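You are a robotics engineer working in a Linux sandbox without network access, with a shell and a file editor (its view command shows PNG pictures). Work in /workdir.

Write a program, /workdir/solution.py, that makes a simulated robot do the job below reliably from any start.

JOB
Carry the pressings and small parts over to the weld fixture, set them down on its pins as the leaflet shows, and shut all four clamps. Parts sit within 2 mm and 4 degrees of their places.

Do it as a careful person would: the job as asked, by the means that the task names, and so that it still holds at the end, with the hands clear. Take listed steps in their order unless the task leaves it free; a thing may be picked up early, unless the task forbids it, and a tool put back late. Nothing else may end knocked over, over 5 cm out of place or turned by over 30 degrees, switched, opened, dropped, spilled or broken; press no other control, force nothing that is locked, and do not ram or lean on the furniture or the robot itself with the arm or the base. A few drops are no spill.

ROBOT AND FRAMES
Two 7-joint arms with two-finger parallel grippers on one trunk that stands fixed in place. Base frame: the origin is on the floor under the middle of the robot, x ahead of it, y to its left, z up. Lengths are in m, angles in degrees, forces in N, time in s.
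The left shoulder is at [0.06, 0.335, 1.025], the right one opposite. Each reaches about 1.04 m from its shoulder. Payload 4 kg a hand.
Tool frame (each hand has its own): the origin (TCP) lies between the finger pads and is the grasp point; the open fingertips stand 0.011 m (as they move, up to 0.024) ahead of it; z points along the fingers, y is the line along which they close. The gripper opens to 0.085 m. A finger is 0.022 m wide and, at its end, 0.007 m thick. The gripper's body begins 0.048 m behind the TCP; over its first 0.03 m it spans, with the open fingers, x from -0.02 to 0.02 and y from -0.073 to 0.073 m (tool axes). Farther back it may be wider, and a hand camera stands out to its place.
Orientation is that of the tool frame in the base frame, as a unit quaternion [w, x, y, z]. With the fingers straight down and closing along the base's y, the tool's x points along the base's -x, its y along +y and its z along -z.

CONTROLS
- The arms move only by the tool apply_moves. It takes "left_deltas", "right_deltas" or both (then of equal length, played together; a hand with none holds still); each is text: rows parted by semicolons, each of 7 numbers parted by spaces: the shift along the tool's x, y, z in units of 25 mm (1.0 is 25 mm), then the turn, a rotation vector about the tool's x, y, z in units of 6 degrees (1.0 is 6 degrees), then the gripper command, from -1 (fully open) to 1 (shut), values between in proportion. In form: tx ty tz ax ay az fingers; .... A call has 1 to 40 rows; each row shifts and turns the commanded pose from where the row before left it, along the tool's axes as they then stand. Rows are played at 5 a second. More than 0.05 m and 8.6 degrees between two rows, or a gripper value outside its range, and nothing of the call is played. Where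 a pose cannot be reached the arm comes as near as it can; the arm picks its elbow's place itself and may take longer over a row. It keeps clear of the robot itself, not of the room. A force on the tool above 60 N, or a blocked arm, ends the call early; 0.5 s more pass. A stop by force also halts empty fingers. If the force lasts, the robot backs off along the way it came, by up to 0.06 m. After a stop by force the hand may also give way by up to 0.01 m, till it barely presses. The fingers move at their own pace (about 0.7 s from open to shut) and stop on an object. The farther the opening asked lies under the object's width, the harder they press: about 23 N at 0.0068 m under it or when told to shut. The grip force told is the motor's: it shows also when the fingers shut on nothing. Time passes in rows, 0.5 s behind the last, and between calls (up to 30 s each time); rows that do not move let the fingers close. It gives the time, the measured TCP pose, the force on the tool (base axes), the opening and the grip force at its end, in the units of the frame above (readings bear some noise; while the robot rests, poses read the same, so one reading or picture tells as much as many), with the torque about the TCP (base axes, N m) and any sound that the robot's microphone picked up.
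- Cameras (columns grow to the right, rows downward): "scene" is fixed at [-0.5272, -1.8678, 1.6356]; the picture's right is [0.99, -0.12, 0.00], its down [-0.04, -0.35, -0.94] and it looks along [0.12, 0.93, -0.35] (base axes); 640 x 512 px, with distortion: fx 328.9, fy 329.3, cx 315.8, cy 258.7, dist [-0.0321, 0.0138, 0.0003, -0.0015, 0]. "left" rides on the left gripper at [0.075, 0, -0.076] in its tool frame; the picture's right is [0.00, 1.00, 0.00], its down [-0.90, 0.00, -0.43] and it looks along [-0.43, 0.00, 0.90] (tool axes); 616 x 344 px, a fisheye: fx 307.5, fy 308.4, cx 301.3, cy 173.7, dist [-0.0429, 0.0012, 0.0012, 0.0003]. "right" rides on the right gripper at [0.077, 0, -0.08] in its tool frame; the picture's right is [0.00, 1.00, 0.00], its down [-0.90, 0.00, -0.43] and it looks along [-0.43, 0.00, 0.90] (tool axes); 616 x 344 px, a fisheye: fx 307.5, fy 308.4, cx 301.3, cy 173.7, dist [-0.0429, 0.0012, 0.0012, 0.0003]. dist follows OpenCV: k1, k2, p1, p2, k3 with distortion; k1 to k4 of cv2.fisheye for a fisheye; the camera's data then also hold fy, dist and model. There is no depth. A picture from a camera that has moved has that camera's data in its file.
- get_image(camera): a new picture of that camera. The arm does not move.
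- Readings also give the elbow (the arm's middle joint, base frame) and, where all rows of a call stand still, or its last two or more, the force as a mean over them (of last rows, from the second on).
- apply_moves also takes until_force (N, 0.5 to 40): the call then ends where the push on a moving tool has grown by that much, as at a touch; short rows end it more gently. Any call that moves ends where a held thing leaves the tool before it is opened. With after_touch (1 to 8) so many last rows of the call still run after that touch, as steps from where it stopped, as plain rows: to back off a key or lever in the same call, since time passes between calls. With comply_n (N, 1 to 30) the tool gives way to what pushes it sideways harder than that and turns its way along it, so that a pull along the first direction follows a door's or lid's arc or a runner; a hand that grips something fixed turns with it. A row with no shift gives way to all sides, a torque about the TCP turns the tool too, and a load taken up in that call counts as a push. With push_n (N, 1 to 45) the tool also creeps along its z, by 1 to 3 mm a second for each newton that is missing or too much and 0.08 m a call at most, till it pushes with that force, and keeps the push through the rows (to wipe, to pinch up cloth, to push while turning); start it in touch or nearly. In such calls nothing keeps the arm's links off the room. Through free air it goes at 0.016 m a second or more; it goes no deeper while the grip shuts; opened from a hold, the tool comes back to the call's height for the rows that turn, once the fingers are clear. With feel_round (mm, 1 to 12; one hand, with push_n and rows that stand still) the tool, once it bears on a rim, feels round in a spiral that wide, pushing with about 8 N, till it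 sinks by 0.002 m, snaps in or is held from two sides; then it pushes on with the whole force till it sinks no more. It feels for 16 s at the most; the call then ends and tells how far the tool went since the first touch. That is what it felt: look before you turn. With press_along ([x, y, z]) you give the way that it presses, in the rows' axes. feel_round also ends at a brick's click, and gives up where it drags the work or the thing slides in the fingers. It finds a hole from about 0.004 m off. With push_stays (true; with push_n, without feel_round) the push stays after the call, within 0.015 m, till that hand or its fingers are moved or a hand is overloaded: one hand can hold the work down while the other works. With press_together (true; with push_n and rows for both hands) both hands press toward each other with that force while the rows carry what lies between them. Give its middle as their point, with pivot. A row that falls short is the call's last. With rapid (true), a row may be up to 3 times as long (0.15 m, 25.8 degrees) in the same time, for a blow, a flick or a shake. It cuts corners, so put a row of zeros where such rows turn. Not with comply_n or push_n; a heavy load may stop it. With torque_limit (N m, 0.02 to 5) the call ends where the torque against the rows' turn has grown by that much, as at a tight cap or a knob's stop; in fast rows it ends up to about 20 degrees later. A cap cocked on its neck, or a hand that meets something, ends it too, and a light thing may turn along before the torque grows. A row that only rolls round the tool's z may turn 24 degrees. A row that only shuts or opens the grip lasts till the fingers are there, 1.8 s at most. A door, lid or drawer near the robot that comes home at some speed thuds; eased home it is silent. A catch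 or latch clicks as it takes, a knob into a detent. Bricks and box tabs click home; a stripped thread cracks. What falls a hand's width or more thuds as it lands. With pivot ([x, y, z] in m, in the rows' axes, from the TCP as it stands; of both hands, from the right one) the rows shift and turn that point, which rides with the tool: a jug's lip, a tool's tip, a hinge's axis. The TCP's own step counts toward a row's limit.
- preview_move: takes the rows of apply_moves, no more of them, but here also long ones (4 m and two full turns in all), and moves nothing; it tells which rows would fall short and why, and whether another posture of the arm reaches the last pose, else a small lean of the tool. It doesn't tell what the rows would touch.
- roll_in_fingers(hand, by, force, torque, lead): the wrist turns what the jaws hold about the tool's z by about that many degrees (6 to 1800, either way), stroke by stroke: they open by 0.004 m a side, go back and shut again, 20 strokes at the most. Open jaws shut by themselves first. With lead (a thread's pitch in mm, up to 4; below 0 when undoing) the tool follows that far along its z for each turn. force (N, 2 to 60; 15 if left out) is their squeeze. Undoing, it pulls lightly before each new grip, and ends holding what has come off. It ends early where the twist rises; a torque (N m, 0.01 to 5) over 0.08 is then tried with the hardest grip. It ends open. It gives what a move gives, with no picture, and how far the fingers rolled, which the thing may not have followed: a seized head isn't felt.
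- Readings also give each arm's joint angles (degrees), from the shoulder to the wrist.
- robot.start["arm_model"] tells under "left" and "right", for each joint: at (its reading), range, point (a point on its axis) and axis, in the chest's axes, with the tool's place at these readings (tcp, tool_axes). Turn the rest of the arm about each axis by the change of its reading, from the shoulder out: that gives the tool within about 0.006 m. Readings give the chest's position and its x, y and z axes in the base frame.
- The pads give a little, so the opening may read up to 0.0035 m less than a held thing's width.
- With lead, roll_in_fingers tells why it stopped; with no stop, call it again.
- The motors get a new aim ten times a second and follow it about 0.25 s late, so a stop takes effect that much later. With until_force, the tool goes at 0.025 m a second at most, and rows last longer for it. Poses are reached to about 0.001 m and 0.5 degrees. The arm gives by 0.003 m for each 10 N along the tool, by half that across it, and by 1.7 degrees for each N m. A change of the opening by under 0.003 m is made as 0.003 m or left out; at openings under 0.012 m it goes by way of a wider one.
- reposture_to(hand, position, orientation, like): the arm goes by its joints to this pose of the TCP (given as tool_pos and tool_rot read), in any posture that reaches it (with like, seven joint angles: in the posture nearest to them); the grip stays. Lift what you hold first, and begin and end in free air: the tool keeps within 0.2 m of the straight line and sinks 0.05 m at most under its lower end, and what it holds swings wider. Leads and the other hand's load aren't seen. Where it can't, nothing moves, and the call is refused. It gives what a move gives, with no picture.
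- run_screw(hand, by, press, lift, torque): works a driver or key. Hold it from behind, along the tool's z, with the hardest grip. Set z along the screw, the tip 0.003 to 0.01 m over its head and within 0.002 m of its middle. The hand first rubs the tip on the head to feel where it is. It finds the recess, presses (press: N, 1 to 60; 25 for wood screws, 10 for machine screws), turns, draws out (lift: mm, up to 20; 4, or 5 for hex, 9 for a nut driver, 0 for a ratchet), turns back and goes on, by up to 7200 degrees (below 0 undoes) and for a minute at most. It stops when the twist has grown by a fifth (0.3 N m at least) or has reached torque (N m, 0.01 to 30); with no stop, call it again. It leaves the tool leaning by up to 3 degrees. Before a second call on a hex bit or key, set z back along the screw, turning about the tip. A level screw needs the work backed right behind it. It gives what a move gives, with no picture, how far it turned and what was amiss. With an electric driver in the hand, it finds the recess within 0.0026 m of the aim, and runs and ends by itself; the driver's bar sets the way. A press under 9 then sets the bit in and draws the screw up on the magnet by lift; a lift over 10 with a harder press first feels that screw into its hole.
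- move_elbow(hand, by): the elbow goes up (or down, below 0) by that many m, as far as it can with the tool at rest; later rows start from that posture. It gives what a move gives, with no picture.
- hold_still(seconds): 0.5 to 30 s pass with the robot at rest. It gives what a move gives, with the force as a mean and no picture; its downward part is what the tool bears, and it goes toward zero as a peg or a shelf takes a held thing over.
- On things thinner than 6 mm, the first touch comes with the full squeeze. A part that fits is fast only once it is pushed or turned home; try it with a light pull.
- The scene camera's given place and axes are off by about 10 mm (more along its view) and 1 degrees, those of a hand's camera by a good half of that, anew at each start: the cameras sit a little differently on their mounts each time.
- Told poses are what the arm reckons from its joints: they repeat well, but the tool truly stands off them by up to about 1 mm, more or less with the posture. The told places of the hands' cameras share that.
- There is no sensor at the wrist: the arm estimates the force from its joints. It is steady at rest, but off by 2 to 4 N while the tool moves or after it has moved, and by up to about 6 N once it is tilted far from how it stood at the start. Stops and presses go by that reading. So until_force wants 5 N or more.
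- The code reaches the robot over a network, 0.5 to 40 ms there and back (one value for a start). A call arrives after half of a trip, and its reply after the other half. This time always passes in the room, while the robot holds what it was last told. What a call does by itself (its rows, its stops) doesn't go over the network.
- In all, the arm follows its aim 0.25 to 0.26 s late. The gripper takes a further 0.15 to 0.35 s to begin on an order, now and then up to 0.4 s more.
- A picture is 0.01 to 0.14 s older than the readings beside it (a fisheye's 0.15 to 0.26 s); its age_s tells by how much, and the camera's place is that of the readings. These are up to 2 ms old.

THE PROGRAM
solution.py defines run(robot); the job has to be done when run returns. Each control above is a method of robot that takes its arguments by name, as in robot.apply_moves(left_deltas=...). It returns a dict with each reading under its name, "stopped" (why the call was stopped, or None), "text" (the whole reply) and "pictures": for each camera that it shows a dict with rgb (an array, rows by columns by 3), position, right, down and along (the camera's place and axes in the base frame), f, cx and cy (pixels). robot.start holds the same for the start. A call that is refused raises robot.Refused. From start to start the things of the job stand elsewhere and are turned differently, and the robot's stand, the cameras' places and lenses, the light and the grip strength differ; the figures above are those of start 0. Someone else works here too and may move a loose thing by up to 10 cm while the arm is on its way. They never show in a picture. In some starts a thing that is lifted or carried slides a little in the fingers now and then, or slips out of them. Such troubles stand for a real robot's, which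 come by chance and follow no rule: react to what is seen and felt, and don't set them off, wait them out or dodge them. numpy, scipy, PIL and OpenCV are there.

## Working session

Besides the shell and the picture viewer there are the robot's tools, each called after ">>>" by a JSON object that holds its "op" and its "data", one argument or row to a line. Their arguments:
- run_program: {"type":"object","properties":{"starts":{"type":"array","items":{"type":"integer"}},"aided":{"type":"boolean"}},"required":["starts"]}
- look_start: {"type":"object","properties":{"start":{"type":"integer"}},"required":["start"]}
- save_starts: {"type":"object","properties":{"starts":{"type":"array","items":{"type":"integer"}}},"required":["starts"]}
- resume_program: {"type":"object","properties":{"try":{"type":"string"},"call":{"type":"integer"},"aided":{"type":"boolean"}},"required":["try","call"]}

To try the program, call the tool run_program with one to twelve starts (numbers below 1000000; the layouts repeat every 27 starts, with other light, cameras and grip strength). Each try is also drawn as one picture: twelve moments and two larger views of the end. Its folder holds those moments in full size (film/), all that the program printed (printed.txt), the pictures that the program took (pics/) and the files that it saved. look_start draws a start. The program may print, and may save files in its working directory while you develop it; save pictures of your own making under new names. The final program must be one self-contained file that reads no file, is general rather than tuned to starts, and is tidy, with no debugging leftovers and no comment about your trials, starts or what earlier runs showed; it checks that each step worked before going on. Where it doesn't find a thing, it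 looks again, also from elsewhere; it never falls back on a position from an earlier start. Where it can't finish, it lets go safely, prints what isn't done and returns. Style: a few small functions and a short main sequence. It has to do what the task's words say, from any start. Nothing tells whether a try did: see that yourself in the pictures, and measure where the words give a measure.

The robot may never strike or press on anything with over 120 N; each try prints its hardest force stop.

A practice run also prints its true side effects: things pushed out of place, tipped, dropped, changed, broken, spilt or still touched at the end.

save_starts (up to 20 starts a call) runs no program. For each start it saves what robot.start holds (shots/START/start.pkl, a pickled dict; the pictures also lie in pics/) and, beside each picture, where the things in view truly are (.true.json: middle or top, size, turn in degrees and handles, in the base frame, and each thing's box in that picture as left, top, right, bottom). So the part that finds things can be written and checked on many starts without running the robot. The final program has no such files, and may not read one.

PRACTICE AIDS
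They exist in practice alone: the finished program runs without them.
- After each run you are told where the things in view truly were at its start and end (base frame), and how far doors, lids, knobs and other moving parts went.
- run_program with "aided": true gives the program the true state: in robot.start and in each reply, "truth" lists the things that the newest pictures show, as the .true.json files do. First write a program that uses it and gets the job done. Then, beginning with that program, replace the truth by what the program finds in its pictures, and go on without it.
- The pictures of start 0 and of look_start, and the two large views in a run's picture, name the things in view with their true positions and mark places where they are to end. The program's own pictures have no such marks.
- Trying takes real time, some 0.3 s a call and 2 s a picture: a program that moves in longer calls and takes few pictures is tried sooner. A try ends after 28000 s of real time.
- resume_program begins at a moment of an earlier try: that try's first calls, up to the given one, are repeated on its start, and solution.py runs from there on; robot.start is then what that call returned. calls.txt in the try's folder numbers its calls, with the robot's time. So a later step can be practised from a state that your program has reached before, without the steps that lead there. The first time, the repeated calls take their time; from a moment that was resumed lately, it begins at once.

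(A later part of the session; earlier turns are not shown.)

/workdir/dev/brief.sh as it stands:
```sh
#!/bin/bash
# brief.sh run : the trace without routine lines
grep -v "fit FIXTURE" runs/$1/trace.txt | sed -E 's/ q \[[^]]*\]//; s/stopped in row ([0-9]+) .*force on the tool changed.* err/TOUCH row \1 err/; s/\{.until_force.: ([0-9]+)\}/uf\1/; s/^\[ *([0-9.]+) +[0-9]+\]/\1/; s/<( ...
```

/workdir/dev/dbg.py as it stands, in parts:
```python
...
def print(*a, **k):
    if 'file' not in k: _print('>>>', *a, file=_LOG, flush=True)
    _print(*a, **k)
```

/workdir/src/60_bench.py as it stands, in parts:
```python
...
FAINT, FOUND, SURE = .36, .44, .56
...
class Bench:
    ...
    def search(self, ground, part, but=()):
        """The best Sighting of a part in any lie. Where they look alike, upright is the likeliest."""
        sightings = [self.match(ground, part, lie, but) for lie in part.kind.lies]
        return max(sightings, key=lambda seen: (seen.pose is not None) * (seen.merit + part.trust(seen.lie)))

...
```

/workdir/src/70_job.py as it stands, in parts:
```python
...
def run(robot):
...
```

>>> {"op": "run_program", "data": {
  "starts": [21,22,23,25,26,3,16,10],
  "aided": true
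}}

```text
start 21: the program ran to its end; ended at 2051 s after 1048 calls; force stops 0; side effects: none; picture: runs/016_start21/film.png
truly, at the start (base frame, m): black floor pressing middle [0.715, 0.47, 0.777], turned 0.0 degrees; silver reinforcement channel middle [0.771, -0.182, 0.748], turned -167.0 degrees; black cross member middle [0.715, -0.305, 0.779], turned 0.0 degrees; gold crush tube middle [0.791, 0.298, 0.753], turned -156.0 degrees; silver seat bracket middle [0.512, 0.15, 0.751], turned 79.0 degrees; coppered weld nut middle [0.547, 0.0, 0.747], turned -135.0 degrees; gold crush tube middle [0.539, 0.075, 0.753], turned -108.0 degrees; silver seat bracket middle [0.534, -0.334, 0.751], turned 159.0 degrees; coppered weld nut middle [0.591, 0.138, 0.747], turned 47.0 degrees; right front clamp lever middle [0.6, -0.028, 0.805], turned to 95.0 degrees (shut 0.0, open 95.0); right end clamp lever middle [0.715, -0.123, 0.835], turned to 95.0 degrees (shut 0.0, open 95.0); left front clamp lever middle [0.6, 0.188, 0.805], turned to 95.0 degrees (shut 0.0, open 95.0); left end clamp lever middle [0.715, 0.283, 0.835], turned to 95.0 degrees (shut 0.0, open 95.0)
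truly, at the end (base frame, m): black floor pressing middle [0.721, 0.08, 0.795], turned -90.0 degrees; silver reinforcement channel middle [0.715, 0.08, 0.792], turned -90.0 degrees; black cross member middle [0.715, 0.08, 0.799], turned 90.0 degrees; silver seat bracket middle [0.715, 0.15, 0.806], turned 89.0 degrees; coppered weld nut middle [0.715, 0.009, 0.823], turned -31.0 degrees; silver seat bracket middle [0.715, 0.01, 0.806], turned -90.0 degrees; coppered weld nut middle [0.715, 0.15, 0.823], turned 89.0 degrees
truly, parts that move: right front clamp lever turns from 0 (shut) to 95 (open) degrees: 95 at the start, -0 to 95 on the way, -0 at the end; right end clamp lever turns from 0 (shut) to 95 (open) degrees: 95 at the start, -0 to 95 on the way, -0 at the end; left front clamp lever turns from 0 (shut) to 95 (open) degrees: 95 at the start, -0 to 95 on the way, -0 at the end; left end clamp lever turns from 0 (shut) to 95 (open) degrees: 95 at the start, -0 to 95 on the way, 0 at the end

start 22: the program ran to its end; ended at 785 s after 302 calls; force stops 0; side effects: none; picture: runs/016_start22/film.png
truly, at the start (base frame, m): black floor pressing middle [0.732, -0.279, 0.777], turned -45.0 degrees; silver reinforcement channel middle [0.156, -0.589, 0.748], turned 46.0 degrees; black cross member middle [0.184, -0.827, 0.779], turned -45.0 degrees; gold crush tube middle [0.633, -0.326, 0.753], turned 14.0 degrees; silver seat bracket middle [0.682, -0.409, 0.751], turned -93.0 degrees; coppered weld nut middle [0.296, -0.493, 0.747], turned 110.0 degrees; gold crush tube middle [0.514, -0.259, 0.753], turned 135.0 degrees; silver seat bracket middle [0.227, -0.722, 0.751], turned -38.0 degrees; coppered weld nut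 middle [0.348, -0.807, 0.747], turned 98.0 degrees; right front clamp lever middle [0.299, -0.55, 0.805], turned to 95.0 degrees (shut 0.0, open 95.0); left front clamp lever middle [0.451, -0.398, 0.805], turned to 95.0 degrees (shut 0.0, open 95.0); right end clamp lever middle [0.313, -0.698, 0.835], turned to 95.0 degrees (shut 0.0, open 95.0); left end clamp lever middle [0.599, -0.412, 0.835], turned to 95.0 degrees (shut 0.0, open 95.0)
truly, at the end (base frame, m): black floor pressing middle [0.461, -0.559, 0.795], turned -135.0 degrees; silver reinforcement channel middle [0.456, -0.555, 0.792], turned -135.0 degrees; black cross member middle [0.184, -0.827, 0.779], turned -45.0 degrees; gold crush tube middle [0.505, -0.506, 0.799], turned 87.0 degrees; silver seat bracket middle [0.683, -0.411, 0.751], turned -92.0 degrees; coppered weld nut middle [0.296, -0.493, 0.747], turned 110.0 degrees; gold crush tube middle [0.489, -0.273, 0.749], turned 82.0 degrees; silver seat bracket middle [0.227, -0.722, 0.751], turned -38.0 degrees; coppered weld nut middle [0.348, -0.807, 0.747], turned 98.0 degrees; right front clamp lever middle [0.299, -0.55, 0.805], turned to 95.0 degrees (shut 0.0, open 95.0); right end clamp lever middle [0.313, -0.698, 0.835], turned to 95.0 degrees (shut 0.0, open 95.0); left front clamp lever middle [0.451, -0.398, 0.805], turned to 95.0 degrees (shut 0.0, open 95.0); left end clamp lever middle [0.599, -0.412, 0.835], turned to 95.0 degrees (shut 0.0, open 95.0)
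truly, parts that move: right front clamp lever turns from 0 (shut) to 95 (open) degrees: 95 at the start, 95 to 95 on the way, 95 at the end; left front clamp lever turns from 0 (shut) to 95 (open) degrees: 95 at the start, 95 to 95 on the way, 95 at the end; right end clamp lever turns from 0 (shut) to 95 (open) degrees: 95 at the start, 95 to 95 on the way, 95 at the end; left end clamp lever turns from 0 (shut) to 95 (open) degrees: 95 at the start, 95 to 95 on the way, 95 at the end
Stopped (row 35 steps farther than a row can; nothing moved). Not done: crush tube, cross member, seat bracket, seat bracket, weld nut, weld nut, left front clamp, right front clamp, left end clamp, right end clamp.

start 23: the program ran to its end; ended at 1302 s after 686 calls; force stops 0; side effects: wf tube0 on the floor; picture: runs/016_start23/film.png
truly, at the start (base frame, m): black floor pressing middle [0.713, 0.283, 0.777], turned -22.0 degrees; silver reinforcement channel middle [0.538, -0.541, 0.748], turned 81.0 degrees; black cross member middle [0.715, -0.505, 0.779], turned 0.0 degrees; gold crush tube middle [0.508, -0.23, 0.753], turned -1.0 degrees; silver seat bracket middle [0.748, 0.179, 0.751], turned 148.0 degrees; coppered weld nut middle [0.61, 0.141, 0.747], turned 9.0 degrees; gold crush tube middle [0.665, 0.114, 0.753], turned -128.0 degrees; silver seat bracket middle [0.834, -0.399, 0.751], turned -118.0 degrees; coppered weld nut middle [0.583, -0.255, 0.747], turned 125.0 degrees; left front clamp lever middle [0.6, -0.012, 0.805], turned to 95.0 degrees (shut 0.0, open 95.0); right front clamp lever middle [0.6, -0.228, 0.805], turned to 95.0 degrees (shut 0.0, open 95.0); left end clamp lever middle [0.715, 0.083, 0.835], turned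 to 95.0 degrees (shut 0.0, open 95.0); right end clamp lever middle [0.715, -0.323, 0.835], turned to 95.0 degrees (shut 0.0, open 95.0)
truly, at the end (base frame, m): black floor pressing middle [0.721, -0.12, 0.795], turned -90.0 degrees; silver reinforcement channel middle [0.715, -0.12, 0.792], turned -90.0 degrees; black cross member middle [0.715, -0.12, 0.799], turned 90.0 degrees; silver seat bracket middle [0.715, -0.05, 0.806], turned -90.0 degrees; coppered weld nut middle [0.715, -0.05, 0.823], turned 90.0 degrees; gold crush tube middle [0.553, -0.349, 0.749], turned -45.0 degrees; silver seat bracket middle [0.715, -0.19, 0.806], turned 90.0 degrees; coppered weld nut middle [0.715, -0.19, 0.823], turned 90.0 degrees
truly, parts that move: left front clamp lever turns from 0 (shut) to 95 (open) degrees: 95 at the start, -0 to 95 on the way, -0 at the end; right front clamp lever turns from 0 (shut) to 95 (open) degrees: 95 at the start, -0 to 95 on the way, -0 at the end; left end clamp lever turns from 0 (shut) to 95 (open) degrees: 95 at the start, -0 to 95 on the way, -0 at the end; right end clamp lever turns from 0 (shut) to 95 (open) degrees: 95 at the start, -0 to 95 on the way, -0 at the end
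GAVE UP a crush tube was not found

start 25: the program ran to its end; ended at 2014 s after 1014 calls; force stops 0; side effects: wf nut0 on the floor; wf tube1 on the floor; picture: runs/016_start25/film.png
truly, at the start (base frame, m): black floor pressing middle [0.715, 0.37, 0.777], turned 0.0 degrees; silver reinforcement channel middle [0.526, -0.317, 0.748], turned -100.0 degrees; black cross member middle [0.715, -0.405, 0.779], turned 0.0 degrees; gold crush tube middle [0.847, 0.474, 0.753], turned 72.0 degrees; silver seat bracket middle [0.63, 0.231, 0.751], turned -115.0 degrees; coppered weld nut middle [0.573, 0.149, 0.747], turned -22.0 degrees; gold crush tube middle [0.568, 0.042, 0.753], turned -1.0 degrees; silver seat bracket middle [0.658, -0.281, 0.751], turned -103.0 degrees; coppered weld nut middle [0.521, -0.093, 0.747], turned 17.0 degrees; left front clamp lever middle [0.6, 0.088, 0.805], turned to 95.0 degrees (shut 0.0, open 95.0); left end clamp lever middle [0.715, 0.183, 0.835], turned to 95.0 degrees (shut 0.0, open 95.0); right front clamp lever middle [0.6, -0.128, 0.805], turned to 95.0 degrees (shut 0.0, open 95.0); right end clamp lever middle [0.715, -0.223, 0.835], turned to 95.0 degrees (shut 0.0, open 95.0)
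truly, at the end (base frame, m): black floor pressing middle [0.721, -0.02, 0.795], turned -90.0 degrees; silver reinforcement channel middle [0.715, -0.02, 0.792], turned -90.0 degrees; black cross member middle [0.715, -0.02, 0.799], turned 90.0 degrees; silver seat bracket middle [0.558, -0.31, 0.751], turned -46.0 degrees; silver seat bracket middle [0.683, -0.224, 0.762], turned 50.0 degrees; coppered weld nut middle [0.521, -0.093, 0.747], turned 17.0 degrees
truly, parts that move: left front clamp lever turns from 0 (shut) to 95 (open) degrees: 95 at the start, -0 to 95 on the way, -0 at the end; left end clamp lever turns from 0 (shut) to 95 (open) degrees: 95 at the start, -0 to 95 on the way, -0 at the end; right front clamp lever turns from 0 (shut) to 95 (open) degrees: 95 at the start, -0 to 95 on the way, -0 at the end; right end clamp lever turns from 0 (shut) to 95 (open) degrees: 95 at the start, -0 to 95 on the way, 0 at the end
GAVE UP a crush tube was not found
GAVE UP a seat bracket was not found
GAVE UP a weld nut was not found

start 26: the program ran to its end; ended at 2182 s after 1073 calls; force stops 0; side effects: wf nut0 on the floor; picture: runs/016_start26/film.png
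truly, at the start (base frame, m): black floor pressing middle [0.715, 0.47, 0.777], turned 0.0 degrees; silver reinforcement channel middle [0.551, -0.217, 0.748], turned -88.0 degrees; black cross member middle [0.715, -0.305, 0.779], turned 0.0 degrees; gold crush tube middle [0.758, 0.31, 0.753], turned -89.0 degrees; silver seat bracket middle [0.532, -0.01, 0.751], turned 138.0 degrees; coppered weld nut middle [0.776, 0.59, 0.747], turned -34.0 degrees; gold crush tube middle [0.574, 0.143, 0.753], turned 135.0 degrees; silver seat bracket middle [0.636, -0.19, 0.751], turned 107.0 degrees; coppered weld nut middle [0.787, -0.166, 0.747], turned -151.0 degrees; left front clamp lever middle [0.6, 0.188, 0.805], turned to 95.0 degrees (shut 0.0, open 95.0); left end clamp lever middle [0.715, 0.283, 0.835], turned to 95.0 degrees (shut 0.0, open 95.0); right front clamp lever middle [0.6, -0.028, 0.805], turned to 95.0 degrees (shut 0.0, open 95.0); right end clamp lever middle [0.715, -0.123, 0.835], turned to 95.0 degrees (shut 0.0, open 95.0)
truly, at the end (base frame, m): black floor pressing middle [0.721, 0.08, 0.795], turned -90.0 degrees; silver reinforcement channel middle [0.529, -0.23, 0.755], turned -88.0 degrees; black cross member middle [0.715, 0.08, 0.799], turned 90.0 degrees; silver seat bracket middle [0.535, -0.005, 0.764], turned 18.0 degrees; silver seat bracket middle [0.636, -0.19, 0.751], turned 107.0 degrees; coppered weld nut middle [0.787, -0.166, 0.747], turned -151.0 degrees
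truly, parts that move: left front clamp lever turns from 0 (shut) to 95 (open) degrees: 95 at the start, -0 to 95 on the way, -0 at the end; left end clamp lever turns from 0 (shut) to 95 (open) degrees: 95 at the start, -0 to 95 on the way, 0 at the end; right front clamp lever turns from 0 (shut) to 95 (open) degrees: 95 at the start, -0 to 95 on the way, -0 at the end; right end clamp lever turns from 0 (shut) to 95 (open) degrees: 95 at the start, -0 to 95 on the way, -0 at the end
GAVE UP a channel could not be set down
GAVE UP a seat bracket was not found
GAVE UP a weld nut was not found

start 3: the program ran to its end; ended at 2593 s after 1142 calls; force stops 0; side effects: none; picture: runs/016_start3/film.png
truly, at the start (base frame, m): black floor pressing middle [0.767, -0.244, 0.777], turned -45.0 degrees; silver reinforcement channel middle [0.052, -0.727, 0.748], turned -133.0 degrees; black cross member middle [0.219, -0.792, 0.779], turned -45.0 degrees; gold crush tube middle [0.579, -0.22, 0.753], turned 89.0 degrees; silver seat bracket middle [0.693, -0.355, 0.751], turned 66.0 degrees; coppered weld nut middle [0.595, -0.138, 0.747], turned 151.0 degrees; gold crush tube middle [0.406, -0.344, 0.753], turned -34.0 degrees; silver seat bracket middle [0.213, -0.636, 0.751], turned 124.0 degrees; coppered weld nut middle [0.449, -0.331, 0.747], turned -126.0 degrees; right front clamp lever middle [0.334, -0.515, 0.805], turned to 95.0 degrees (shut 0.0, open 95.0); left front clamp lever middle [0.487, -0.362, 0.805], turned to 95.0 degrees (shut 0.0, open 95.0); right end clamp lever middle [0.348, -0.663, 0.835], turned to 95.0 degrees (shut 0.0, open 95.0); left end clamp lever middle [0.635, -0.376, 0.835], turned to 95.0 degrees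 (shut 0.0, open 95.0)
truly, at the end (base frame, m): black floor pressing middle [0.496, -0.524, 0.795], turned -135.0 degrees; silver reinforcement channel middle [0.491, -0.52, 0.792], turned 45.0 degrees; black cross member middle [0.491, -0.519, 0.799], turned 45.0 degrees; silver seat bracket middle [0.442, -0.569, 0.806], turned 45.0 degrees; coppered weld nut middle [0.806, -0.008, 0.751], turned 169.0 degrees; gold crush tube middle [0.54, -0.47, 0.799], turned 84.0 degrees; silver seat bracket middle [0.54, -0.471, 0.806], turned -136.0 degrees; coppered weld nut middle [0.449, -0.331, 0.747], turned -126.0 degrees; right end clamp lever middle [0.38, -0.632, 0.862], turned to -0.0 degrees (shut 0.0, open 95.0); right front clamp lever middle [0.365, -0.546, 0.835], turned to -0.0 degrees (shut 0.0, open 95.0); left front clamp lever middle [0.518, -0.393, 0.835], turned to -0.0 degrees (shut 0.0, open 95.0); left end clamp lever middle [0.603, -0.408, 0.862], turned to 0.1 degrees (shut 0.0, open 95.0)
truly, parts that move: right front clamp lever turns from 0 (shut) to 95 (open) degrees: 95 at the start, -0 to 95 on the way, -0 at the end; left front clamp lever turns from 0 (shut) to 95 (open) degrees: 95 at the start, -0 to 95 on the way, -0 at the end; right end clamp lever turns from 0 (shut) to 95 (open) degrees: 95 at the start, -0 to 95 on the way, -0 at the end; left end clamp lever turns from 0 (shut) to 95 (open) degrees: 95 at the start, -0 to 95 on the way, 0.1 at the end
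GAVE UP a weld nut was not found

start 16: the program ran to its end; ended at 345 s after 119 calls; force stops 0; side effects: none; picture: runs/016_start16/film.png
truly, at the start (base frame, m): black floor pressing middle [0.803, -0.209, 0.777], turned -45.0 degrees; silver reinforcement channel middle [0.15, -0.619, 0.748], turned -141.0 degrees; black cross member middle [0.266, -0.759, 0.779], turned -61.0 degrees; gold crush tube middle [0.652, -0.213, 0.753], turned -95.0 degrees; silver seat bracket middle [0.74, -0.329, 0.751], turned 76.0 degrees; coppered weld nut middle [0.357, -0.461, 0.747], turned -29.0 degrees; gold crush tube middle [0.551, -0.246, 0.753], turned 161.0 degrees; silver seat bracket middle [0.289, -0.649, 0.751], turned 172.0 degrees; coppered weld nut middle [0.41, -0.333, 0.747], turned 108.0 degrees; right end clamp lever middle [0.383, -0.628, 0.835], turned to 95.0 degrees (shut 0.0, open 95.0); right front clamp lever middle [0.369, -0.48, 0.805], turned to 95.0 degrees (shut 0.0, open 95.0); left front clamp lever middle [0.522, -0.327, 0.805], turned to 95.0 degrees (shut 0.0, open 95.0); left end clamp lever middle [0.67, -0.341, 0.835], turned to 95.0 degrees (shut 0.0, open 95.0)
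truly, at the end (base frame, m): black floor pressing middle [0.531, -0.489, 0.795], turned -135.0 degrees; silver reinforcement channel middle [0.142, -0.617, 0.748], turned -142.0 degrees; black cross member middle [0.266, -0.759, 0.779], turned -61.0 degrees; gold crush tube middle [0.652, -0.213, 0.753], turned -95.0 degrees; silver seat bracket middle [0.74, -0.329, 0.751], turned 76.0 degrees; coppered weld nut middle [0.357, -0.461, 0.747], turned -29.0 degrees; gold crush tube middle [0.551, -0.246, 0.753], turned 161.0 degrees; silver seat bracket middle [0.289, -0.649, 0.751], turned 172.0 degrees; coppered weld nut middle [0.41, -0.333, 0.747], turned 108.0 degrees; right end clamp lever middle [0.383, -0.628, 0.835], turned to 95.0 degrees (shut 0.0, open 95.0); right front clamp lever middle [0.369, -0.48, 0.805], turned to 95.0 degrees (shut 0.0, open 95.0); left front clamp lever middle [0.522, -0.327, 0.805], turned to 95.0 degrees (shut 0.0, open 95.0)
truly, parts that move: right end clamp lever turns from 0 (shut) to 95 (open) degrees: 95 at the start, 95 to 95 on the way, 95 at the end; right front clamp lever turns from 0 (shut) to 95 (open) degrees: 95 at the start, 95 to 95 on the way, 95 at the end; left front clamp lever turns from 0 (shut) to 95 (open) degrees: 95 at the start, 95 to 95 on the way, 95 at the end; left end clamp lever turns from 0 (shut) to 95 (open) degrees: 95 at the start, 95 to 95 on the way, 95 at the end
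Stopped (row 27 steps farther than a row can; nothing moved). Not done: channel, crush tube, crush tube, cross member, seat bracket, seat bracket, weld nut, weld nut, left front clamp, right front clamp, left end clamp, right end clamp.

start 10: the program ran to its end; ended at 3385 s after 1826 calls; force stops 0; side effects: wf tube0 on the floor; wf saddle1 on the floor; wf saddle0 was dropped, not set down; wf liner was dropped, not set down; wf saddle1 was dropped, not set down; picture: runs/016_start10/film.png
truly, at the start (base frame, m): black floor pressing middle [0.726, 0.343, 0.777], turned 11.0 degrees; silver reinforcement channel middle [0.532, -0.436, 0.748], turned 86.0 degrees; black cross member middle [0.715, -0.455, 0.779], turned 0.0 degrees; gold crush tube middle [0.53, 0.198, 0.753], turned 47.0 degrees; silver seat bracket middle [0.642, 0.238, 0.751], turned -57.0 degrees; coppered weld nut middle [0.532, 0.14, 0.747], turned -52.0 degrees; gold crush tube middle [0.502, 0.255, 0.753], turned 129.0 degrees; silver seat bracket middle [0.65, -0.342, 0.751], turned -58.0 degrees; coppered weld nut middle [0.521, -0.097, 0.747], turned -7.0 degrees; right front clamp lever middle [0.6, -0.178, 0.805], turned to 95.0 degrees (shut 0.0, open 95.0); right end clamp lever middle [0.715, -0.273, 0.835], turned to 95.0 degrees (shut 0.0, open 95.0); left front clamp lever middle [0.6, 0.038, 0.805], turned to 95.0 degrees (shut 0.0, open 95.0); left end clamp lever middle [0.715, 0.133, 0.835], turned to 95.0 degrees (shut 0.0, open 95.0)
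truly, at the end (base frame, m): black floor pressing middle [0.721, -0.07, 0.795], turned -90.0 degrees; silver reinforcement channel middle [0.715, -0.071, 0.792], turned 90.0 degrees; black cross member middle [0.715, -0.071, 0.799], turned 90.0 degrees; silver seat bracket middle [0.716, 0.0, 0.806], turned 91.0 degrees; coppered weld nut middle [0.521, -0.097, 0.747], turned -7.0 degrees
truly, parts that move: right front clamp lever turns from 0 (shut) to 95 (open) degrees: 95 at the start, -0 to 95 on the way, -0 at the end; right end clamp lever turns from 0 (shut) to 95 (open) degrees: 95 at the start, -0 to 95 on the way, -0 at the end; left front clamp lever turns from 0 (shut) to 95 (open) degrees: 95 at the start, -0 to 95 on the way, 0 at the end; left end clamp lever turns from 0 (shut) to 95 (open) degrees: 95 at the start, -0 to 95 on the way, 0 at the end
GAVE UP a crush tube could not be set down
GAVE UP a seat bracket was not found
GAVE UP a weld nut was not found
```

```bash
cd /workdir; cat > dev/story.py <<'EOF'
"""one line for each try at a part"""
import sys,re,subprocess
def story(run):
    txt=subprocess.run(['/workdir/dev/brief.sh',run],capture_output=True,text=True).stdout.split('\n'); out=[]; true=''; cur=''; name=''
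    for l in txt:
        if 'TRUE' in l:
            t=[x for x in l.split('TRUE')[1].split(';') if x.strip() and float(re.search(r'(\S+)\]',x)[1])<45]
            true=';'.join(re.sub(r'\.\d','',x).replace(' yaw ',' y').replace(' tilt ',' t').strip() for x in t) or true
            n=re.search(r'#(\d+)',l)[1]
        if ' PLAN ' in l:
            m=re.search(r'PLAN (\S+) \[(\S+) (\S+) .*?yaw (\S+) .*cost (\S+)(?: (\w)\w+ w (\S+) tilt (\S+) .*to \[(\S+) (\S+) (\S+)\])?',l)
            s='%s %.0f,%.0f y%.0f c%s'%(m[1],float(m[2]),float(m[3]),float(m[4]),m[5])+(' %s w%s t%s>%.0f,%.0f'%(m[6],m[7],m[8],float(m[9]),float(m[10])) if m[6] else '')
            cur+=('\n%s '%l.split()[0] if not cur.endswith('|') else '')+s+'|'
        elif 'grip<pick_up' in l: cur+=' W'+re.search(r' w (\S+)',l)[1]
        elif 'FAIL' in l: cur+=' FAIL:'+l.split()[2].split('<')[0]+':'+('touch' if 'TOUCH' in l else 'left' if 'left the tool' in l else 'reach' if 'REACH' in l else 'other')
        elif 'DROP' in l: cur+=' DROP '+l.split()[-1]
        elif 'SOUGHT' in l:
            m=re.search(r'True (\S+) \[(\S+) (\S+) .*yaw (\S+)',l); cur+=' => #%s '%n+('%s %.0f,%.0f y%.0f'%(m[1],float(m[2]),float(m[3]),float(m[4])) if m else 'NOT FOUND')+' (%s) TRUE %s'%(' '.join(ms[-4:]),true); true=''
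        elif 'SEEK' in l: ms=[]; true=''
        elif 'match search<inspect' in l: ms.append(re.sub(r'[A-Z]','',l.split()[3])+':'+l.split()[4][1:])
        elif '>>>' in l: cur+=' '+l[:60]
    lines=[x for x in cur.split('\n') if '=>' in x or 'FAIL' in x or '>>>' in x or 'ALL' in sys.argv]
    print('==',run); print('\n'.join(lines))
for r in sys.argv[1:]:
    if r!='ALL': story(r)
EOF
for s in 22 16; do dev/brief.sh 016_start$s | grep -B4 ">>>" | cut -c1-170; done; python3 dev/story.py 016_start21 016_start22 016_start23
```

```text
507.3 match search<seek TUBE 0.52 [-157.9 -54. -0.2] yaw 0.5 tilt 0.0
507.3 match search<seek TUBE1 0.50 [-178.6 227.6 -0.2] yaw 126.8 tilt 0.0
516.7 move sweep<look_at 29 err [0.4 -0. 0.9 0.1 0. -0.2] F [-0.9 -2.5 0.] w 85.0 at [-287. 24. 197.] 
516.7 look #64 right look_at<inspect TRUE [2.7 68.6 58.8] yaw 87.0 tilt 180; [-172.1 223.4 8.8] yaw 82.0 tilt 90
>>> Stopped (row 35 steps farther than a row can; nothing moved). Not done: crush tube, cross member, seat bracket, seat bracket, weld nut, weld nut, left front clamp, ri
177.6 reposture right park<use True [11 -22 37 121 22 59 -25]
180.2 reposture right unpark<use True [0 17 1 88 -1 65 1]
185.7 move sweep<look_at 24 err [0.6 0.1 0.2 0.4 0.2 -0.1] F [-1.7 -1.4 1.4] w 84.8 at [-222. -219. 197.] 
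185.7 look #24 right look_at<inspect TRUE [-176.8 -365.9 7.4] yaw -142.0 tilt 0
>>> Stopped (row 27 steps farther than a row can; nothing moved). Not done: channel, crush tube, crush tube, cross member, seat bracket, seat bracket, weld nut, weld nut,
== 016_start21
134.6 CHANNEL 57,-262 y104 c14.1 r w31 t10>-0,0| W30.5 W85.3 DROP high => #28 CHANNEL 53,-256 y127 (:.65 2:.47) TRUE [54 -256 7] y-143 t0
194.3 CHANNEL 53,-256 y127 c48.2 r w31 t50>0,0|CHANNEL 53,-256 y127 c32.8 r w31 t50>-160,290| W30.8 FAIL:pick_up:left => #35 CHANNEL 36,-267 y128 (:.63 2:.47) TRUE [37 -267 7] y-142 t0
243.8 CHANNEL 36,-267 y128 c41.8 r w31 t44>0,0|CHANNEL 36,-267 y128 c45.5 r w31 t44>-160,290| W30.8 FAIL:lower:touch FAIL:lower:touch FAIL:lower:touch FAIL:lower:touch => #52 CHANNEL 39,-265 y128 (:.63 2:.45) TRUE [40 -266 7] y-142 t0
389.3 TUBE 76,218 y-1 c3.1 l w17.3 t20>-0,70| W17.3 W84.8 DROP low => #65 TUBE 76,218 y-2 (:.85 1:.37) TRUE [78 218 12] y-170 t0;[-174 -5. 12] y-108 t0
446.4 TUBE 76,218 y-2 c5.0 l w17.3 t10>-0,70| W18.1 FAIL:pick_up:left => #72 TUBE 77,218 y-2 (:.84 1:.37) TRUE [79 218 12] y-180 t0;[-174 -5. 12] y-108 t0
518.2 TUBE -176,-5 y4 c1.4 l w17.3 t20>0,-70| W17.5 W85.3 DROP low FAIL:sweep:reach => #94 TUBE1 -148,-45 y153 (1:.55) TRUE [-141 -48. 8] y152 t90
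626.0 TUBE1 -148,-45 y153 cinf|TUBE1 -148,-45 y153 c8.0 l w17.3 t20>-90,260| W18.1 FAIL:sweep:left => #101 TUBE1 -38,231 y67 (1:.71) TRUE [-35 231 8] y-114 t90
685.0 TUBE1 -38,231 y67 c4.8 l w17.3 t45>-166,224| W18.1 => #107 TUBE -164,230 y-1 (:.86) TRUE [-162 230. 12] y-65 t0
824.6 BRACKET -203,70 y169 c7.2 r w48 t44>-0,70| W49.7 W85.3 DROP high => #142 BRACKET1 -174,-126 y84 (:.50 1:.54 3:.40) TRUE [-175 -128. 16] y-2 t163;[-179 -414. 10] y159 t0
1061.6 BRACKET1 -174,-126 y84 c10.6 l w50 t38>-160,439| W53.2 => #165 BRACKET2 -164,455 y-18 (2:.51) TRUE [-162 455. 19] y72 t90;[-179 -414. 10] y159 t0
1268.1 BRACKET2 -164,455 y-18 c2.9 l w48 t45>-174,216| W50.0 => #171 BRACKET -162,229 y135 (:.76) TRUE [-159 229. 10] y-135 t0;[-179 -414. 10] y159 t0
1354.8 BRACKET -162,229 y135 c5.4 l w48 t10>-0,70| W49.7 FAIL:sweep:reach FAIL:detour:reach
1405.8 BRACKET -180,-414 y69 c5.5 l w48 t36>0,-70| FAIL:sweep:reach W49.1 W85.3 DROP low => #183 BRACKET2 -96,-281 y5 (2:.58) TRUE [-95 -280 19] y120 t90
1506.8 BRACKET2 -96,-281 y5 c2.4 r w48 t38>-76,274| W50.8 => #190 BRACKET -90,261 y135 (:.72) TRUE [-88. 261 10] y45 t0
1636.3 NUT -124,58 y18 c8.4 l w19 t44>-0,70| W21.9 W85.3 DROP high => #202 NUT -116,62 y40 (:.73 1:.58 2:.47) TRUE [-164 -92. 6] y-115 t0;[-114 62 6] y69 t0
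1746.8 NUT -168,-79 y13 c2.3 r w19 t20>0,-70| => #213 NUT -166,-92 y33 (:.68 1:.56 2:.40) TRUE [-164 -92. 6] y-115 t0
1809.7 NUT -166,-92 y33 c2.5 l w19 t20>0,-70| W19.2 W85.3 DROP high => #220 NUT -184,-101 y50 (:.71 1:.59 2:.42) TRUE [-182 -101. 6] y-42 t0
== 016_start22
138.8 CHANNEL -190,-234 y0 c11.6 r w31 t0>0,0| W30.2 W85.3 DROP high FAIL:sweep:reach FAIL:detour:reach => #38 CHANNEL -187,-227 y-175 (:.53 2:.36 1:.47 2:.43) TRUE [-185 -229. 7] y50 t0
385.7 TUBE -37,287 y1 c1.5 r w17.3 t20>0,70| W17.6 W85.3 DROP low => #51 TUBE 18,257 y47 (:.70) TRUE [21 256 12] y13 t180;[-164 251. 12] y135 t0
429.4 TUBE 18,257 y47 c12.2 r w17.3 t57>0,70| W18.0 FAIL:lower:touch
477.6 TUBE -167,250 y2 c1.2 r w17.3 t20>-0,-70| W18.0 W85.3 DROP low >>> Stopped (row 35 steps farther than a row can; nothing mo
== 016_start23
141.0 CHANNEL -175,-422 y171 c8.0 r w31 t20>0,0| W30.8 W85.2 DROP high => #28 CHANNEL -180,-430 y178 (:.71 1:.43 2:.52) TRUE [-179 -429 7] y88 t0
261.3 TUBE -51,234 y0 c1.4 r w17.3 t20>0,70| W18.0 W85.2 DROP low => #41 TUBE1 62,237 y104 (1:.77) TRUE [62 236 8] y-77 t90
313.6 TUBE1 62,237 y104 cinf|TUBE1 62,237 y104 c6.1 l w26 t44>-160,-230| W26.0 => #47 TUBE1 -162,-229 y134 (1:.68) TRUE [-206 -110 12] y-1 t0;[-161 -229 8] y-45 t90
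389.6 TUBE -207,-111 y-0 c1.3 r w17.3 t20>0,70| W18.0 W85.2 DROP low => #81 NOT FOUND () TRUE [-161 -229 8] y-45 t90 >>> GAVE UP a crush tube was not found
658.0 BRACKET 32,299 y-122 c11.6 l w40 t20>0,70| W40.0 FAIL:pick_up:left => #93 BRACKET 28,304 y84 (:.75) TRUE [28 303 10] y174 t0;[119 -279. 10] y-118 t0
712.1 BRACKET 28,304 y84 c12.7 r w48 t50>0,70| W49.6 W85.2 DROP high => #100 BRACKET 5,302 y98 (:.72) TRUE [4 300 10] y-172 t0;[119 -279. 10] y-118 t0
857.6 BRACKET 119,-279 y152 c8.8 r w40 t20>0,-70| W40.0 W85.2 DROP low => #112 BRACKET 200,-296 y168 (:.69) TRUE [200 -295 10] y78 t0
942.2 NUT -105,262 y41 c1.0 r w19 t20>0,70| W19.2 W85.2 DROP high => #125 NUT 144,272 y-6 (:.73 1:.65 2:.41) TRUE [144 271. 6] y82 t0;[-131 -135 6] y125 t0
1030.4 NUT -132,-136 y34 c6.1 r w19 t28>0,-70| W19.2 W85.2 DROP high => #137 NUT -119,-146 y43 (:.68 1:.54 2:.38) TRUE [-118 -146 6] y134 t0
```

```bash
cd /workdir && python3 dev/story.py 016_start25 016_start26 016_start3 016_start10 | cut -c1-230 | awk '{k=$2 $3; c[k]++; if (c[k]<=2) print}'
```

```text
== 016_start25
86.0 FLOOR -0,383 y90 c8.1 l w2 t44>0,0| W1.5 FAIL:lower:touch FAIL:sweep:left => #26 FLOOR 2,-0 y0 (:.62) TRUE 
229.7 CHANNEL -187,-297 y170 c5.7 r w31 t20>0,-0| W30.8 W84.7 DROP low => #38 CHANNEL -185,-305 y169 (:.66 1:.43 2:.49) TRUE [-183 -305. 7] y-101 t0
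334.4 TUBE 131,493 y-1 c1.7 l w17.3 t20>0,70| W17.9 W85.1 DROP low FAIL:sweep:reach FAIL:detour:reach => #57 TUBE1 221,508 y92 (1:.73) TRUE [221 508. 12] y92 t90;[-145 62. 12] y-1 t0
433.8 TUBE1 221,508 y92 c3.0 l w17.3 t45>-166,284| W17.9 => #63 TUBE -159,292 y-1 (:.87 1:.38) TRUE [-157 292. 12] y136 t0;[-145 62. 12] y-1 t0
516.6 TUBE -146,62 y-1 c2.3 r w17.3 t20>-0,-70| W17.5 W85.1 DROP low => #105 NOT FOUND (1:.39) TRUE [-353 -128 -727] y20 t0 >>> GAVE UP a crush tube was not found
808.3 BRACKET -86,251 y155 c5.0 r w48 t28>0,70| W49.8 FAIL:pick_up:left => #117 BRACKET -84,252 y154 (:.79 1:.42) TRUE [-82 252. 10] y-115 t0;[-55 -261. 10] y-103 t0
864.8 BRACKET -84,252 y154 c8.8 l w40 t20>0,70| W39.9 W84.7 DROP high => #123 BRACKET1 -150,270 y65 (:.40 1:.65) TRUE [-149 270. 10] y155 t180;[-55 -261. 10] y-103 t0
925.5 BRACKET1 -150,270 y65 c1.1 l w50 t45>-168,282| W51.7 => #144 BRACKET2 -161,291 y-47 (2:.53) TRUE [-159 291. 19] y-135 t90;[-55 -261. 10] y-103 t0
1081.9 BRACKET2 -161,291 y-47 c0.4 r w48 t45>-174,-276| W50.2 => #150 BRACKET -156,-290 y45 (:.75) TRUE [-155 -290. 10] y-46 t0;[-55 -261. 10] y-103 t0
1158.5 BRACKET -57,-261 y166 c6.9 r w48 t28>0,70| W49.8 FAIL:pick_up:left W85.1 DROP low FAIL:sweep:reach => #195 NOT FOUND (1:.42) TRUE [-155 -290. 10] y-46 t0;[-30 -204. 21] y50 t157 >>> GAVE UP a seat bracket was not found
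1522.8 NUT -142,169 y11 c1.5 l w19 t20>0,70| W19.4 W85.1 DROP low => #202 NUT1 -132,152 y-2 (:.49 1:.70) TRUE [-130 151. 5] y158 t180
1604.7 NUT1 -132,152 y-2 c4.8 l w25.5 t37>-165,445| W25.5 FAIL:sweep:left => #237 NOT FOUND () TRUE [-192 -73. 6] y17 t0 >>> GAVE UP a weld nut was not found
== 016_start26
137.7 CHANNEL -162,-298 y2 c3.7 l w31 t20>0,0| W31.0 W85.3 DROP high => #48 CHANNEL2 43,-360 y90 (2:.44 :.42 1:.50 2:.56) TRUE [-182. -307 14] y-89 t86
355.6 CHANNEL2 43,-360 y90 cinf|CHANNEL2 43,-360 y90 cinf| FAIL:sweep:reach FAIL:detour:reach FAIL:sweep:reach => #59 CHANNEL2 -5,-360 y90 (2:.56 :.37 1:.43 2:.57) TRUE [-182. -307 14] y-89 t86
444.5 CHANNEL2 -5,-360 y90 cinf|CHANNEL2 -5,-360 y90 cinf| FAIL:sweep:reach FAIL:sweep:reach FAIL:detour:reach => #67 CHANNEL2 43,-360 y90 (2:.37 :.44 1:.48 2:.57) TRUE [-182. -307 14] y-89 t86
517.9 CHANNEL2 43,-360 y90 cinf|CHANNEL2 43,-360 y90 cinf| FAIL:sweep:reach => #75 CHANNEL2 44,-360 y90 (1:.49 2:.53 1:.50 2:.57) TRUE [-182. -307 14] y-89 t86
574.9 CHANNEL2 44,-360 y90 cinf|CHANNEL2 44,-360 y90 cinf| FAIL:sweep:reach => #83 CHANNEL2 43,-360 y90 (2:.52 :.45 1:.47 2:.59) TRUE [-182. -307 14] y-89 t86
816.5 CHANNEL2 -10,-412 y90 cinf|CHANNEL2 -10,-412 y90 cinf| FAIL:sweep:reach => #113 CHANNEL2 -10,-412 y90 (:.48 1:.39 2:.57) TRUE [-182. -307 14] y-89 t86
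856.0 CHANNEL2 -10,-412 y90 cinf|CHANNEL2 -10,-412 y90 cinf| FAIL:sweep:reach => #118 CHANNEL2 -10,-412 y90 (:.51 1:.37 2:.57) TRUE [-182. -307 14] y-89 t86
937.8 CHANNEL2 -8,-412 y90 cinf|CHANNEL2 -8,-412 y90 cinf| FAIL:sweep:reach => #128 CHANNEL2 -10,-412 y90 (:.48 1:.37 2:.57) TRUE [-182. -307 14] y-89 t86
1025.4 TUBE 40,230 y0 c11.3 l w17.3 t57>-0,70| W0.0 => #140 TUBE 103,288 y2 (:.79) TRUE [104 288 12] y-78 t0;[-140 61 12] y135 t0
1084.8 TUBE 103,288 y2 c2.3 l w17.3 t20>-0,70| W17.6 W85.3 DROP low => #147 TUBE 114,274 y1 (:.80) TRUE [115 273 12] y108 t180;[-140 61 12] y135 t0
1158.5 TUBE -141,63 y0 c2.1 r w17.3 t20>0,-70| W18.0 W85.3 DROP low => #159 TUBE1 -142,78 y152 (1:.63) TRUE [-140 77 8] y-28 t90
1240.8 TUBE1 -142,78 y152 c3.5 l w17.3 t45>-154,-236| W18.0 FAIL:set_down:touch => #166 TUBE1 -134,-219 y122 (1:.71) TRUE [-133 -218. 8] y121 t90
1311.8 TUBE1 -134,-219 y122 c2.9 r w17.3 t45>-166,-444| W18.0 FAIL:set_down:reach => #172 TUBE -161,-449 y-0 (:.82) TRUE [-160 -449 12] y116 t180
1432.0 BRACKET -183,-90 y48 c6.7 l w48 t10>-0,70| W49.3 W85.3 DROP high => #226 NOT FOUND (3:.36) TRUE [-179 -86 23] y18 t96;[-77 -270 10] y107 t0 >>> GAVE UP a seat bracket was not found
1801.4 NUT 59,510 y6 c1.7 l w19 t20>-0,70| W19.1 W85.3 DROP high => #260 NOT FOUND () TRUE [73 -246. 6] y-151 t0 >>> GAVE UP a weld nut was not found
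== 016_start3
118.7 CHANNEL -161,-455 y2 c4.2 r w31 t20>0,0| W30.8 W85.0 DROP high => #25 CHANNEL -161,-467 y176 (:.75 1:.49 2:.49) TRUE [-161 -469 7] y-139 t0
224.5 TUBE -149,272 y-2 c1.5 r w17.3 t20>-0,70| W17.2 W85.0 DROP low => #36 TUBE1 -174,246 y101 (1:.66) TRUE [-170 246 8] y57 t90;[-182. 63 12] y-34 t0
268.0 TUBE1 -174,246 y101 c3.8 r w17.3 t38>6,-526| FAIL:sweep:reach FAIL:detour:reach W17.9 => #43 TUBE 5,-519 y47 (:.70) TRUE [3 -521 12] y3 t0;[-182. 63 12] y-34 t0
374.0 TUBE -184,63 y-0 c2.5 r w17.3 t10>-0,70| W17.2 W85.0 DROP low => #49 TUBE1 -203,58 y110 (1:.62) TRUE [-201 57 8] y64 t90
440.7 TUBE1 -203,58 y110 cinf|TUBE1 -203,58 y110 c8.4 r w17.3 t0>-160,-450| W17.9 => #55 TUBE1 -158,-449 y46 (1:.64) TRUE [3 -521 12] y3 t0;[-159 -451 8] y0 t90
514.1 TUBE1 -158,-449 y46 c2.1 r w17.3 t45>-84,266| W17.9 => #62 TUBE -87,261 y44 (:.79 1:.37) TRUE [-83 259 12] y127 t180
674.4 BRACKET 26,258 y21 c16.7 r w40 t0>-0,70| W40.2 W85.0 DROP low => #103 BRACKET1 118,216 y133 (1:.54 3:.36) TRUE [120 214 10] y178 t180;[-113 -279 10] y124 t0
875.7 BRACKET1 118,216 y133 cinf|BRACKET1 118,216 y133 c0.7 r w50 t20>0,-520| W51.1 => #110 BRACKET1 -1,-519 y47 (1:.59) TRUE [-0 -521 10] y90 t180;[-113 -279 10] y124 t0
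990.9 BRACKET -114,-278 y79 c4.3 r w48 t10>-0,70| W49.1 W84.6 DROP low => #133 BRACKET1 -62,-284 y75 (:.41 1:.53) TRUE [-0 -521 10] y90 t180;[-62 -286 10] y-61 t180
1233.6 BRACKET1 -62,-284 y75 cinf|BRACKET1 -62,-284 y75 c3.3 r w2 t10>-160,-450| W3.1 => #135 BRACKET1 -159,-449 y45 (:.41 1:.64) TRUE 
1320.5 BRACKET1 -159,-449 y45 c0.0 r w50 t45>-82,268| W51.5 => #160 BRACKET2 -91,260 y137 (2:.52) TRUE [-0 -521 10] y90 t180;[-89 261 19] y3 t90
1527.5 BRACKET2 -91,260 y137 cinf|BRACKET2 -91,260 y137 c1.1 r w49 t20>-110,-510| W51.1 => #166 BRACKET2 -106,-506 y2 (2:.58) TRUE [-0 -521 10] y90 t180;[-108 -508 19] y-133 t90
1616.9 BRACKET2 -106,-506 y2 c0.3 r w48 t45>-76,274| FAIL:sweep:reach FAIL:detour:reach W50.7 => #173 BRACKET -94,258 y135 (:.69 1:.45) TRUE [-0 -521 10] y90 t180;[-91 257 10] y180 t0
1767.1 BRACKET1 -1,-519 y47 c0.0 r w50 t45>-168,-442| W51.5 => #184 BRACKET2 -158,-449 y-136 (2:.57 3:.42) TRUE [-159 -451 19] y90 t90
1830.9 BRACKET2 -158,-449 y-136 cinf|BRACKET2 -158,-449 y-136 c0.1 r w49 t20>0,-520| W51.1 => #208 BRACKET2 0,-522 y-135 (2:.51 3:.37) TRUE [1 -523 19] y90 t90
2105.2 BRACKET2 0,-522 y-135 c0.0 r w48 t45>-174,-436| W49.9 => #214 BRACKET -160,-448 y44 (:.83 1:.44) TRUE [-160 -450 10] y-90 t0
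2234.7 NUT -196,341 y45 c0.7 r w19 t20>-0,70| W19.1 W84.6 DROP high => #253 NOT FOUND (2:.44) TRUE [-135. 583 10] y169 t109;[-160 103 6] y-126 t0 >>> GAVE UP a weld nut was not found
== 016_start10
136.6 CHANNEL -182,-366 y176 c8.2 r w31 t36>0,0| W30.8 W85.2 DROP high => #27 CHANNEL -187,-378 y160 (:.71 1:.52 2:.52) TRUE [-185 -377 7] y70 t0
233.2 TUBE -213,325 y0 c1.4 r w17.3 t20>0,70| W17.2 W84.8 DROP low => #39 TUBE1 -126,437 y145 (1:.63) TRUE [-183 268 12] y47 t0;[-124 437 8] y145 t90
312.1 TUBE1 -126,437 y145 c13.0 l w17.3 t45>-166,364| W18.0 => #45 TUBE -162,370 y0 (:.84) TRUE [-183 268 12] y47 t0;[-160 370 12] y146 t0
410.8 TUBE -185,268 y-1 c2.0 l w17.3 t28>0,-70| W17.6 W84.8 DROP low => #69 TUBE1 120,-357 y89 (1:.58) TRUE [-116 55 -731] y-112 t90
525.0 TUBE1 120,-357 y89 cinf|TUBE1 120,-357 y89 cinf| => #74 TUBE1 120,-414 y90 (1:.56) TRUE 
548.2 TUBE1 120,-414 y90 cinf|TUBE1 120,-414 y90 cinf| => #91 TUBE1 120,-414 y91 (1:.54 1:.44) TRUE 
652.1 TUBE1 120,-414 y91 cinf|TUBE1 120,-414 y91 cinf| => #96 TUBE1 120,-414 y90 (1:.56) TRUE 
699.0 TUBE1 120,-357 y89 cinf|TUBE1 120,-357 y89 cinf| => #115 TUBE1 120,-414 y91 (1:.55) TRUE 
913.7 TUBE1 121,-357 y90 cinf|TUBE1 121,-357 y90 cinf| => #143 TUBE1 120,-414 y91 (1:.57) TRUE 
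1197.5 TUBE1 121,-357 y90 cinf|TUBE1 121,-357 y90 cinf| => #197 TUBE1 120,-357 y90 (1:.55 1:.59) TRUE 
1369.1 TUBE1 120,-415 y91 cinf|TUBE1 120,-415 y91 cinf| FAIL:sweep:reach => #248 TUBE1 120,-414 y90 (1:.42 1:.41 1:.40 1:.51) TRUE 
2024.9 BRACKET -74,308 y34 cinf|BRACKET -74,308 y34 c6.4 l w48 t20>0,520| W49.6 FAIL:pick_up:left => #345 BRACKET -15,226 y34 (:.71 1:.38) TRUE [-12 226 10] y-56 t0;[-63 -271 10] y-58 t0
2083.4 BRACKET -15,226 y34 cinf|BRACKET -15,226 y34 c12.0 l w48 t50>0,520| W49.6 W85.2 DROP high FAIL:sweep:reach FAIL:detour:reach => #367 BRACKET1 54,296 y37 (:.38 1:.53) TRUE [55 296 10] y-53 t180;[-63 -271 10] y-58 t0
2256.5 BRACKET1 54,296 y37 c6.4 l w50 t45>-152,-238| W51.6 => #373 BRACKET2 -164,-228 y45 (2:.56) TRUE [-162 -227 19] y135 t90;[-63 -271 10] y-58 t0
2354.3 BRACKET2 -164,-228 y45 c0.3 r w48 t45>-76,274| W50.8 => #380 BRACKET -90,259 y137 (:.72 1:.38) TRUE [-87 259 10] y47 t0;[-63 -271 10] y-58 t0
2477.4 BRACKET -66,-272 y32 c7.5 l w48 t44>0,-70| W49.6 W85.2 DROP high FAIL:sweep:reach FAIL:detour:reach => #431 NOT FOUND (1:.37 3:.38 2:.36 3:.39) TRUE [40 -50 -729] y-101 t0 >>> GAVE UP a seat bracket was not found
2859.9 NUT -183,210 y39 c1.0 l w19 t20>0,70| FAIL:sweep:reach => #438 NUT1 -151,137 y-1 (:.56 1:.59) TRUE [-149 137 6] y-59 t0
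2920.1 NUT1 -151,137 y-1 c4.7 l w25.5 t37>-165,445| W22.0 => #445 NUT -151,137 y31 (:.57 1:.45) TRUE [-149 137 6] y-59 t0
2965.9 NUT -151,137 y31 c5.5 r w19 t20>0,70| W19.2 W85.2 DROP low => #478 NOT FOUND () TRUE [-492 145 -687] y-169 t0;[-192 -26 6] y-7 t0 >>> GAVE UP a weld nut was not found
```

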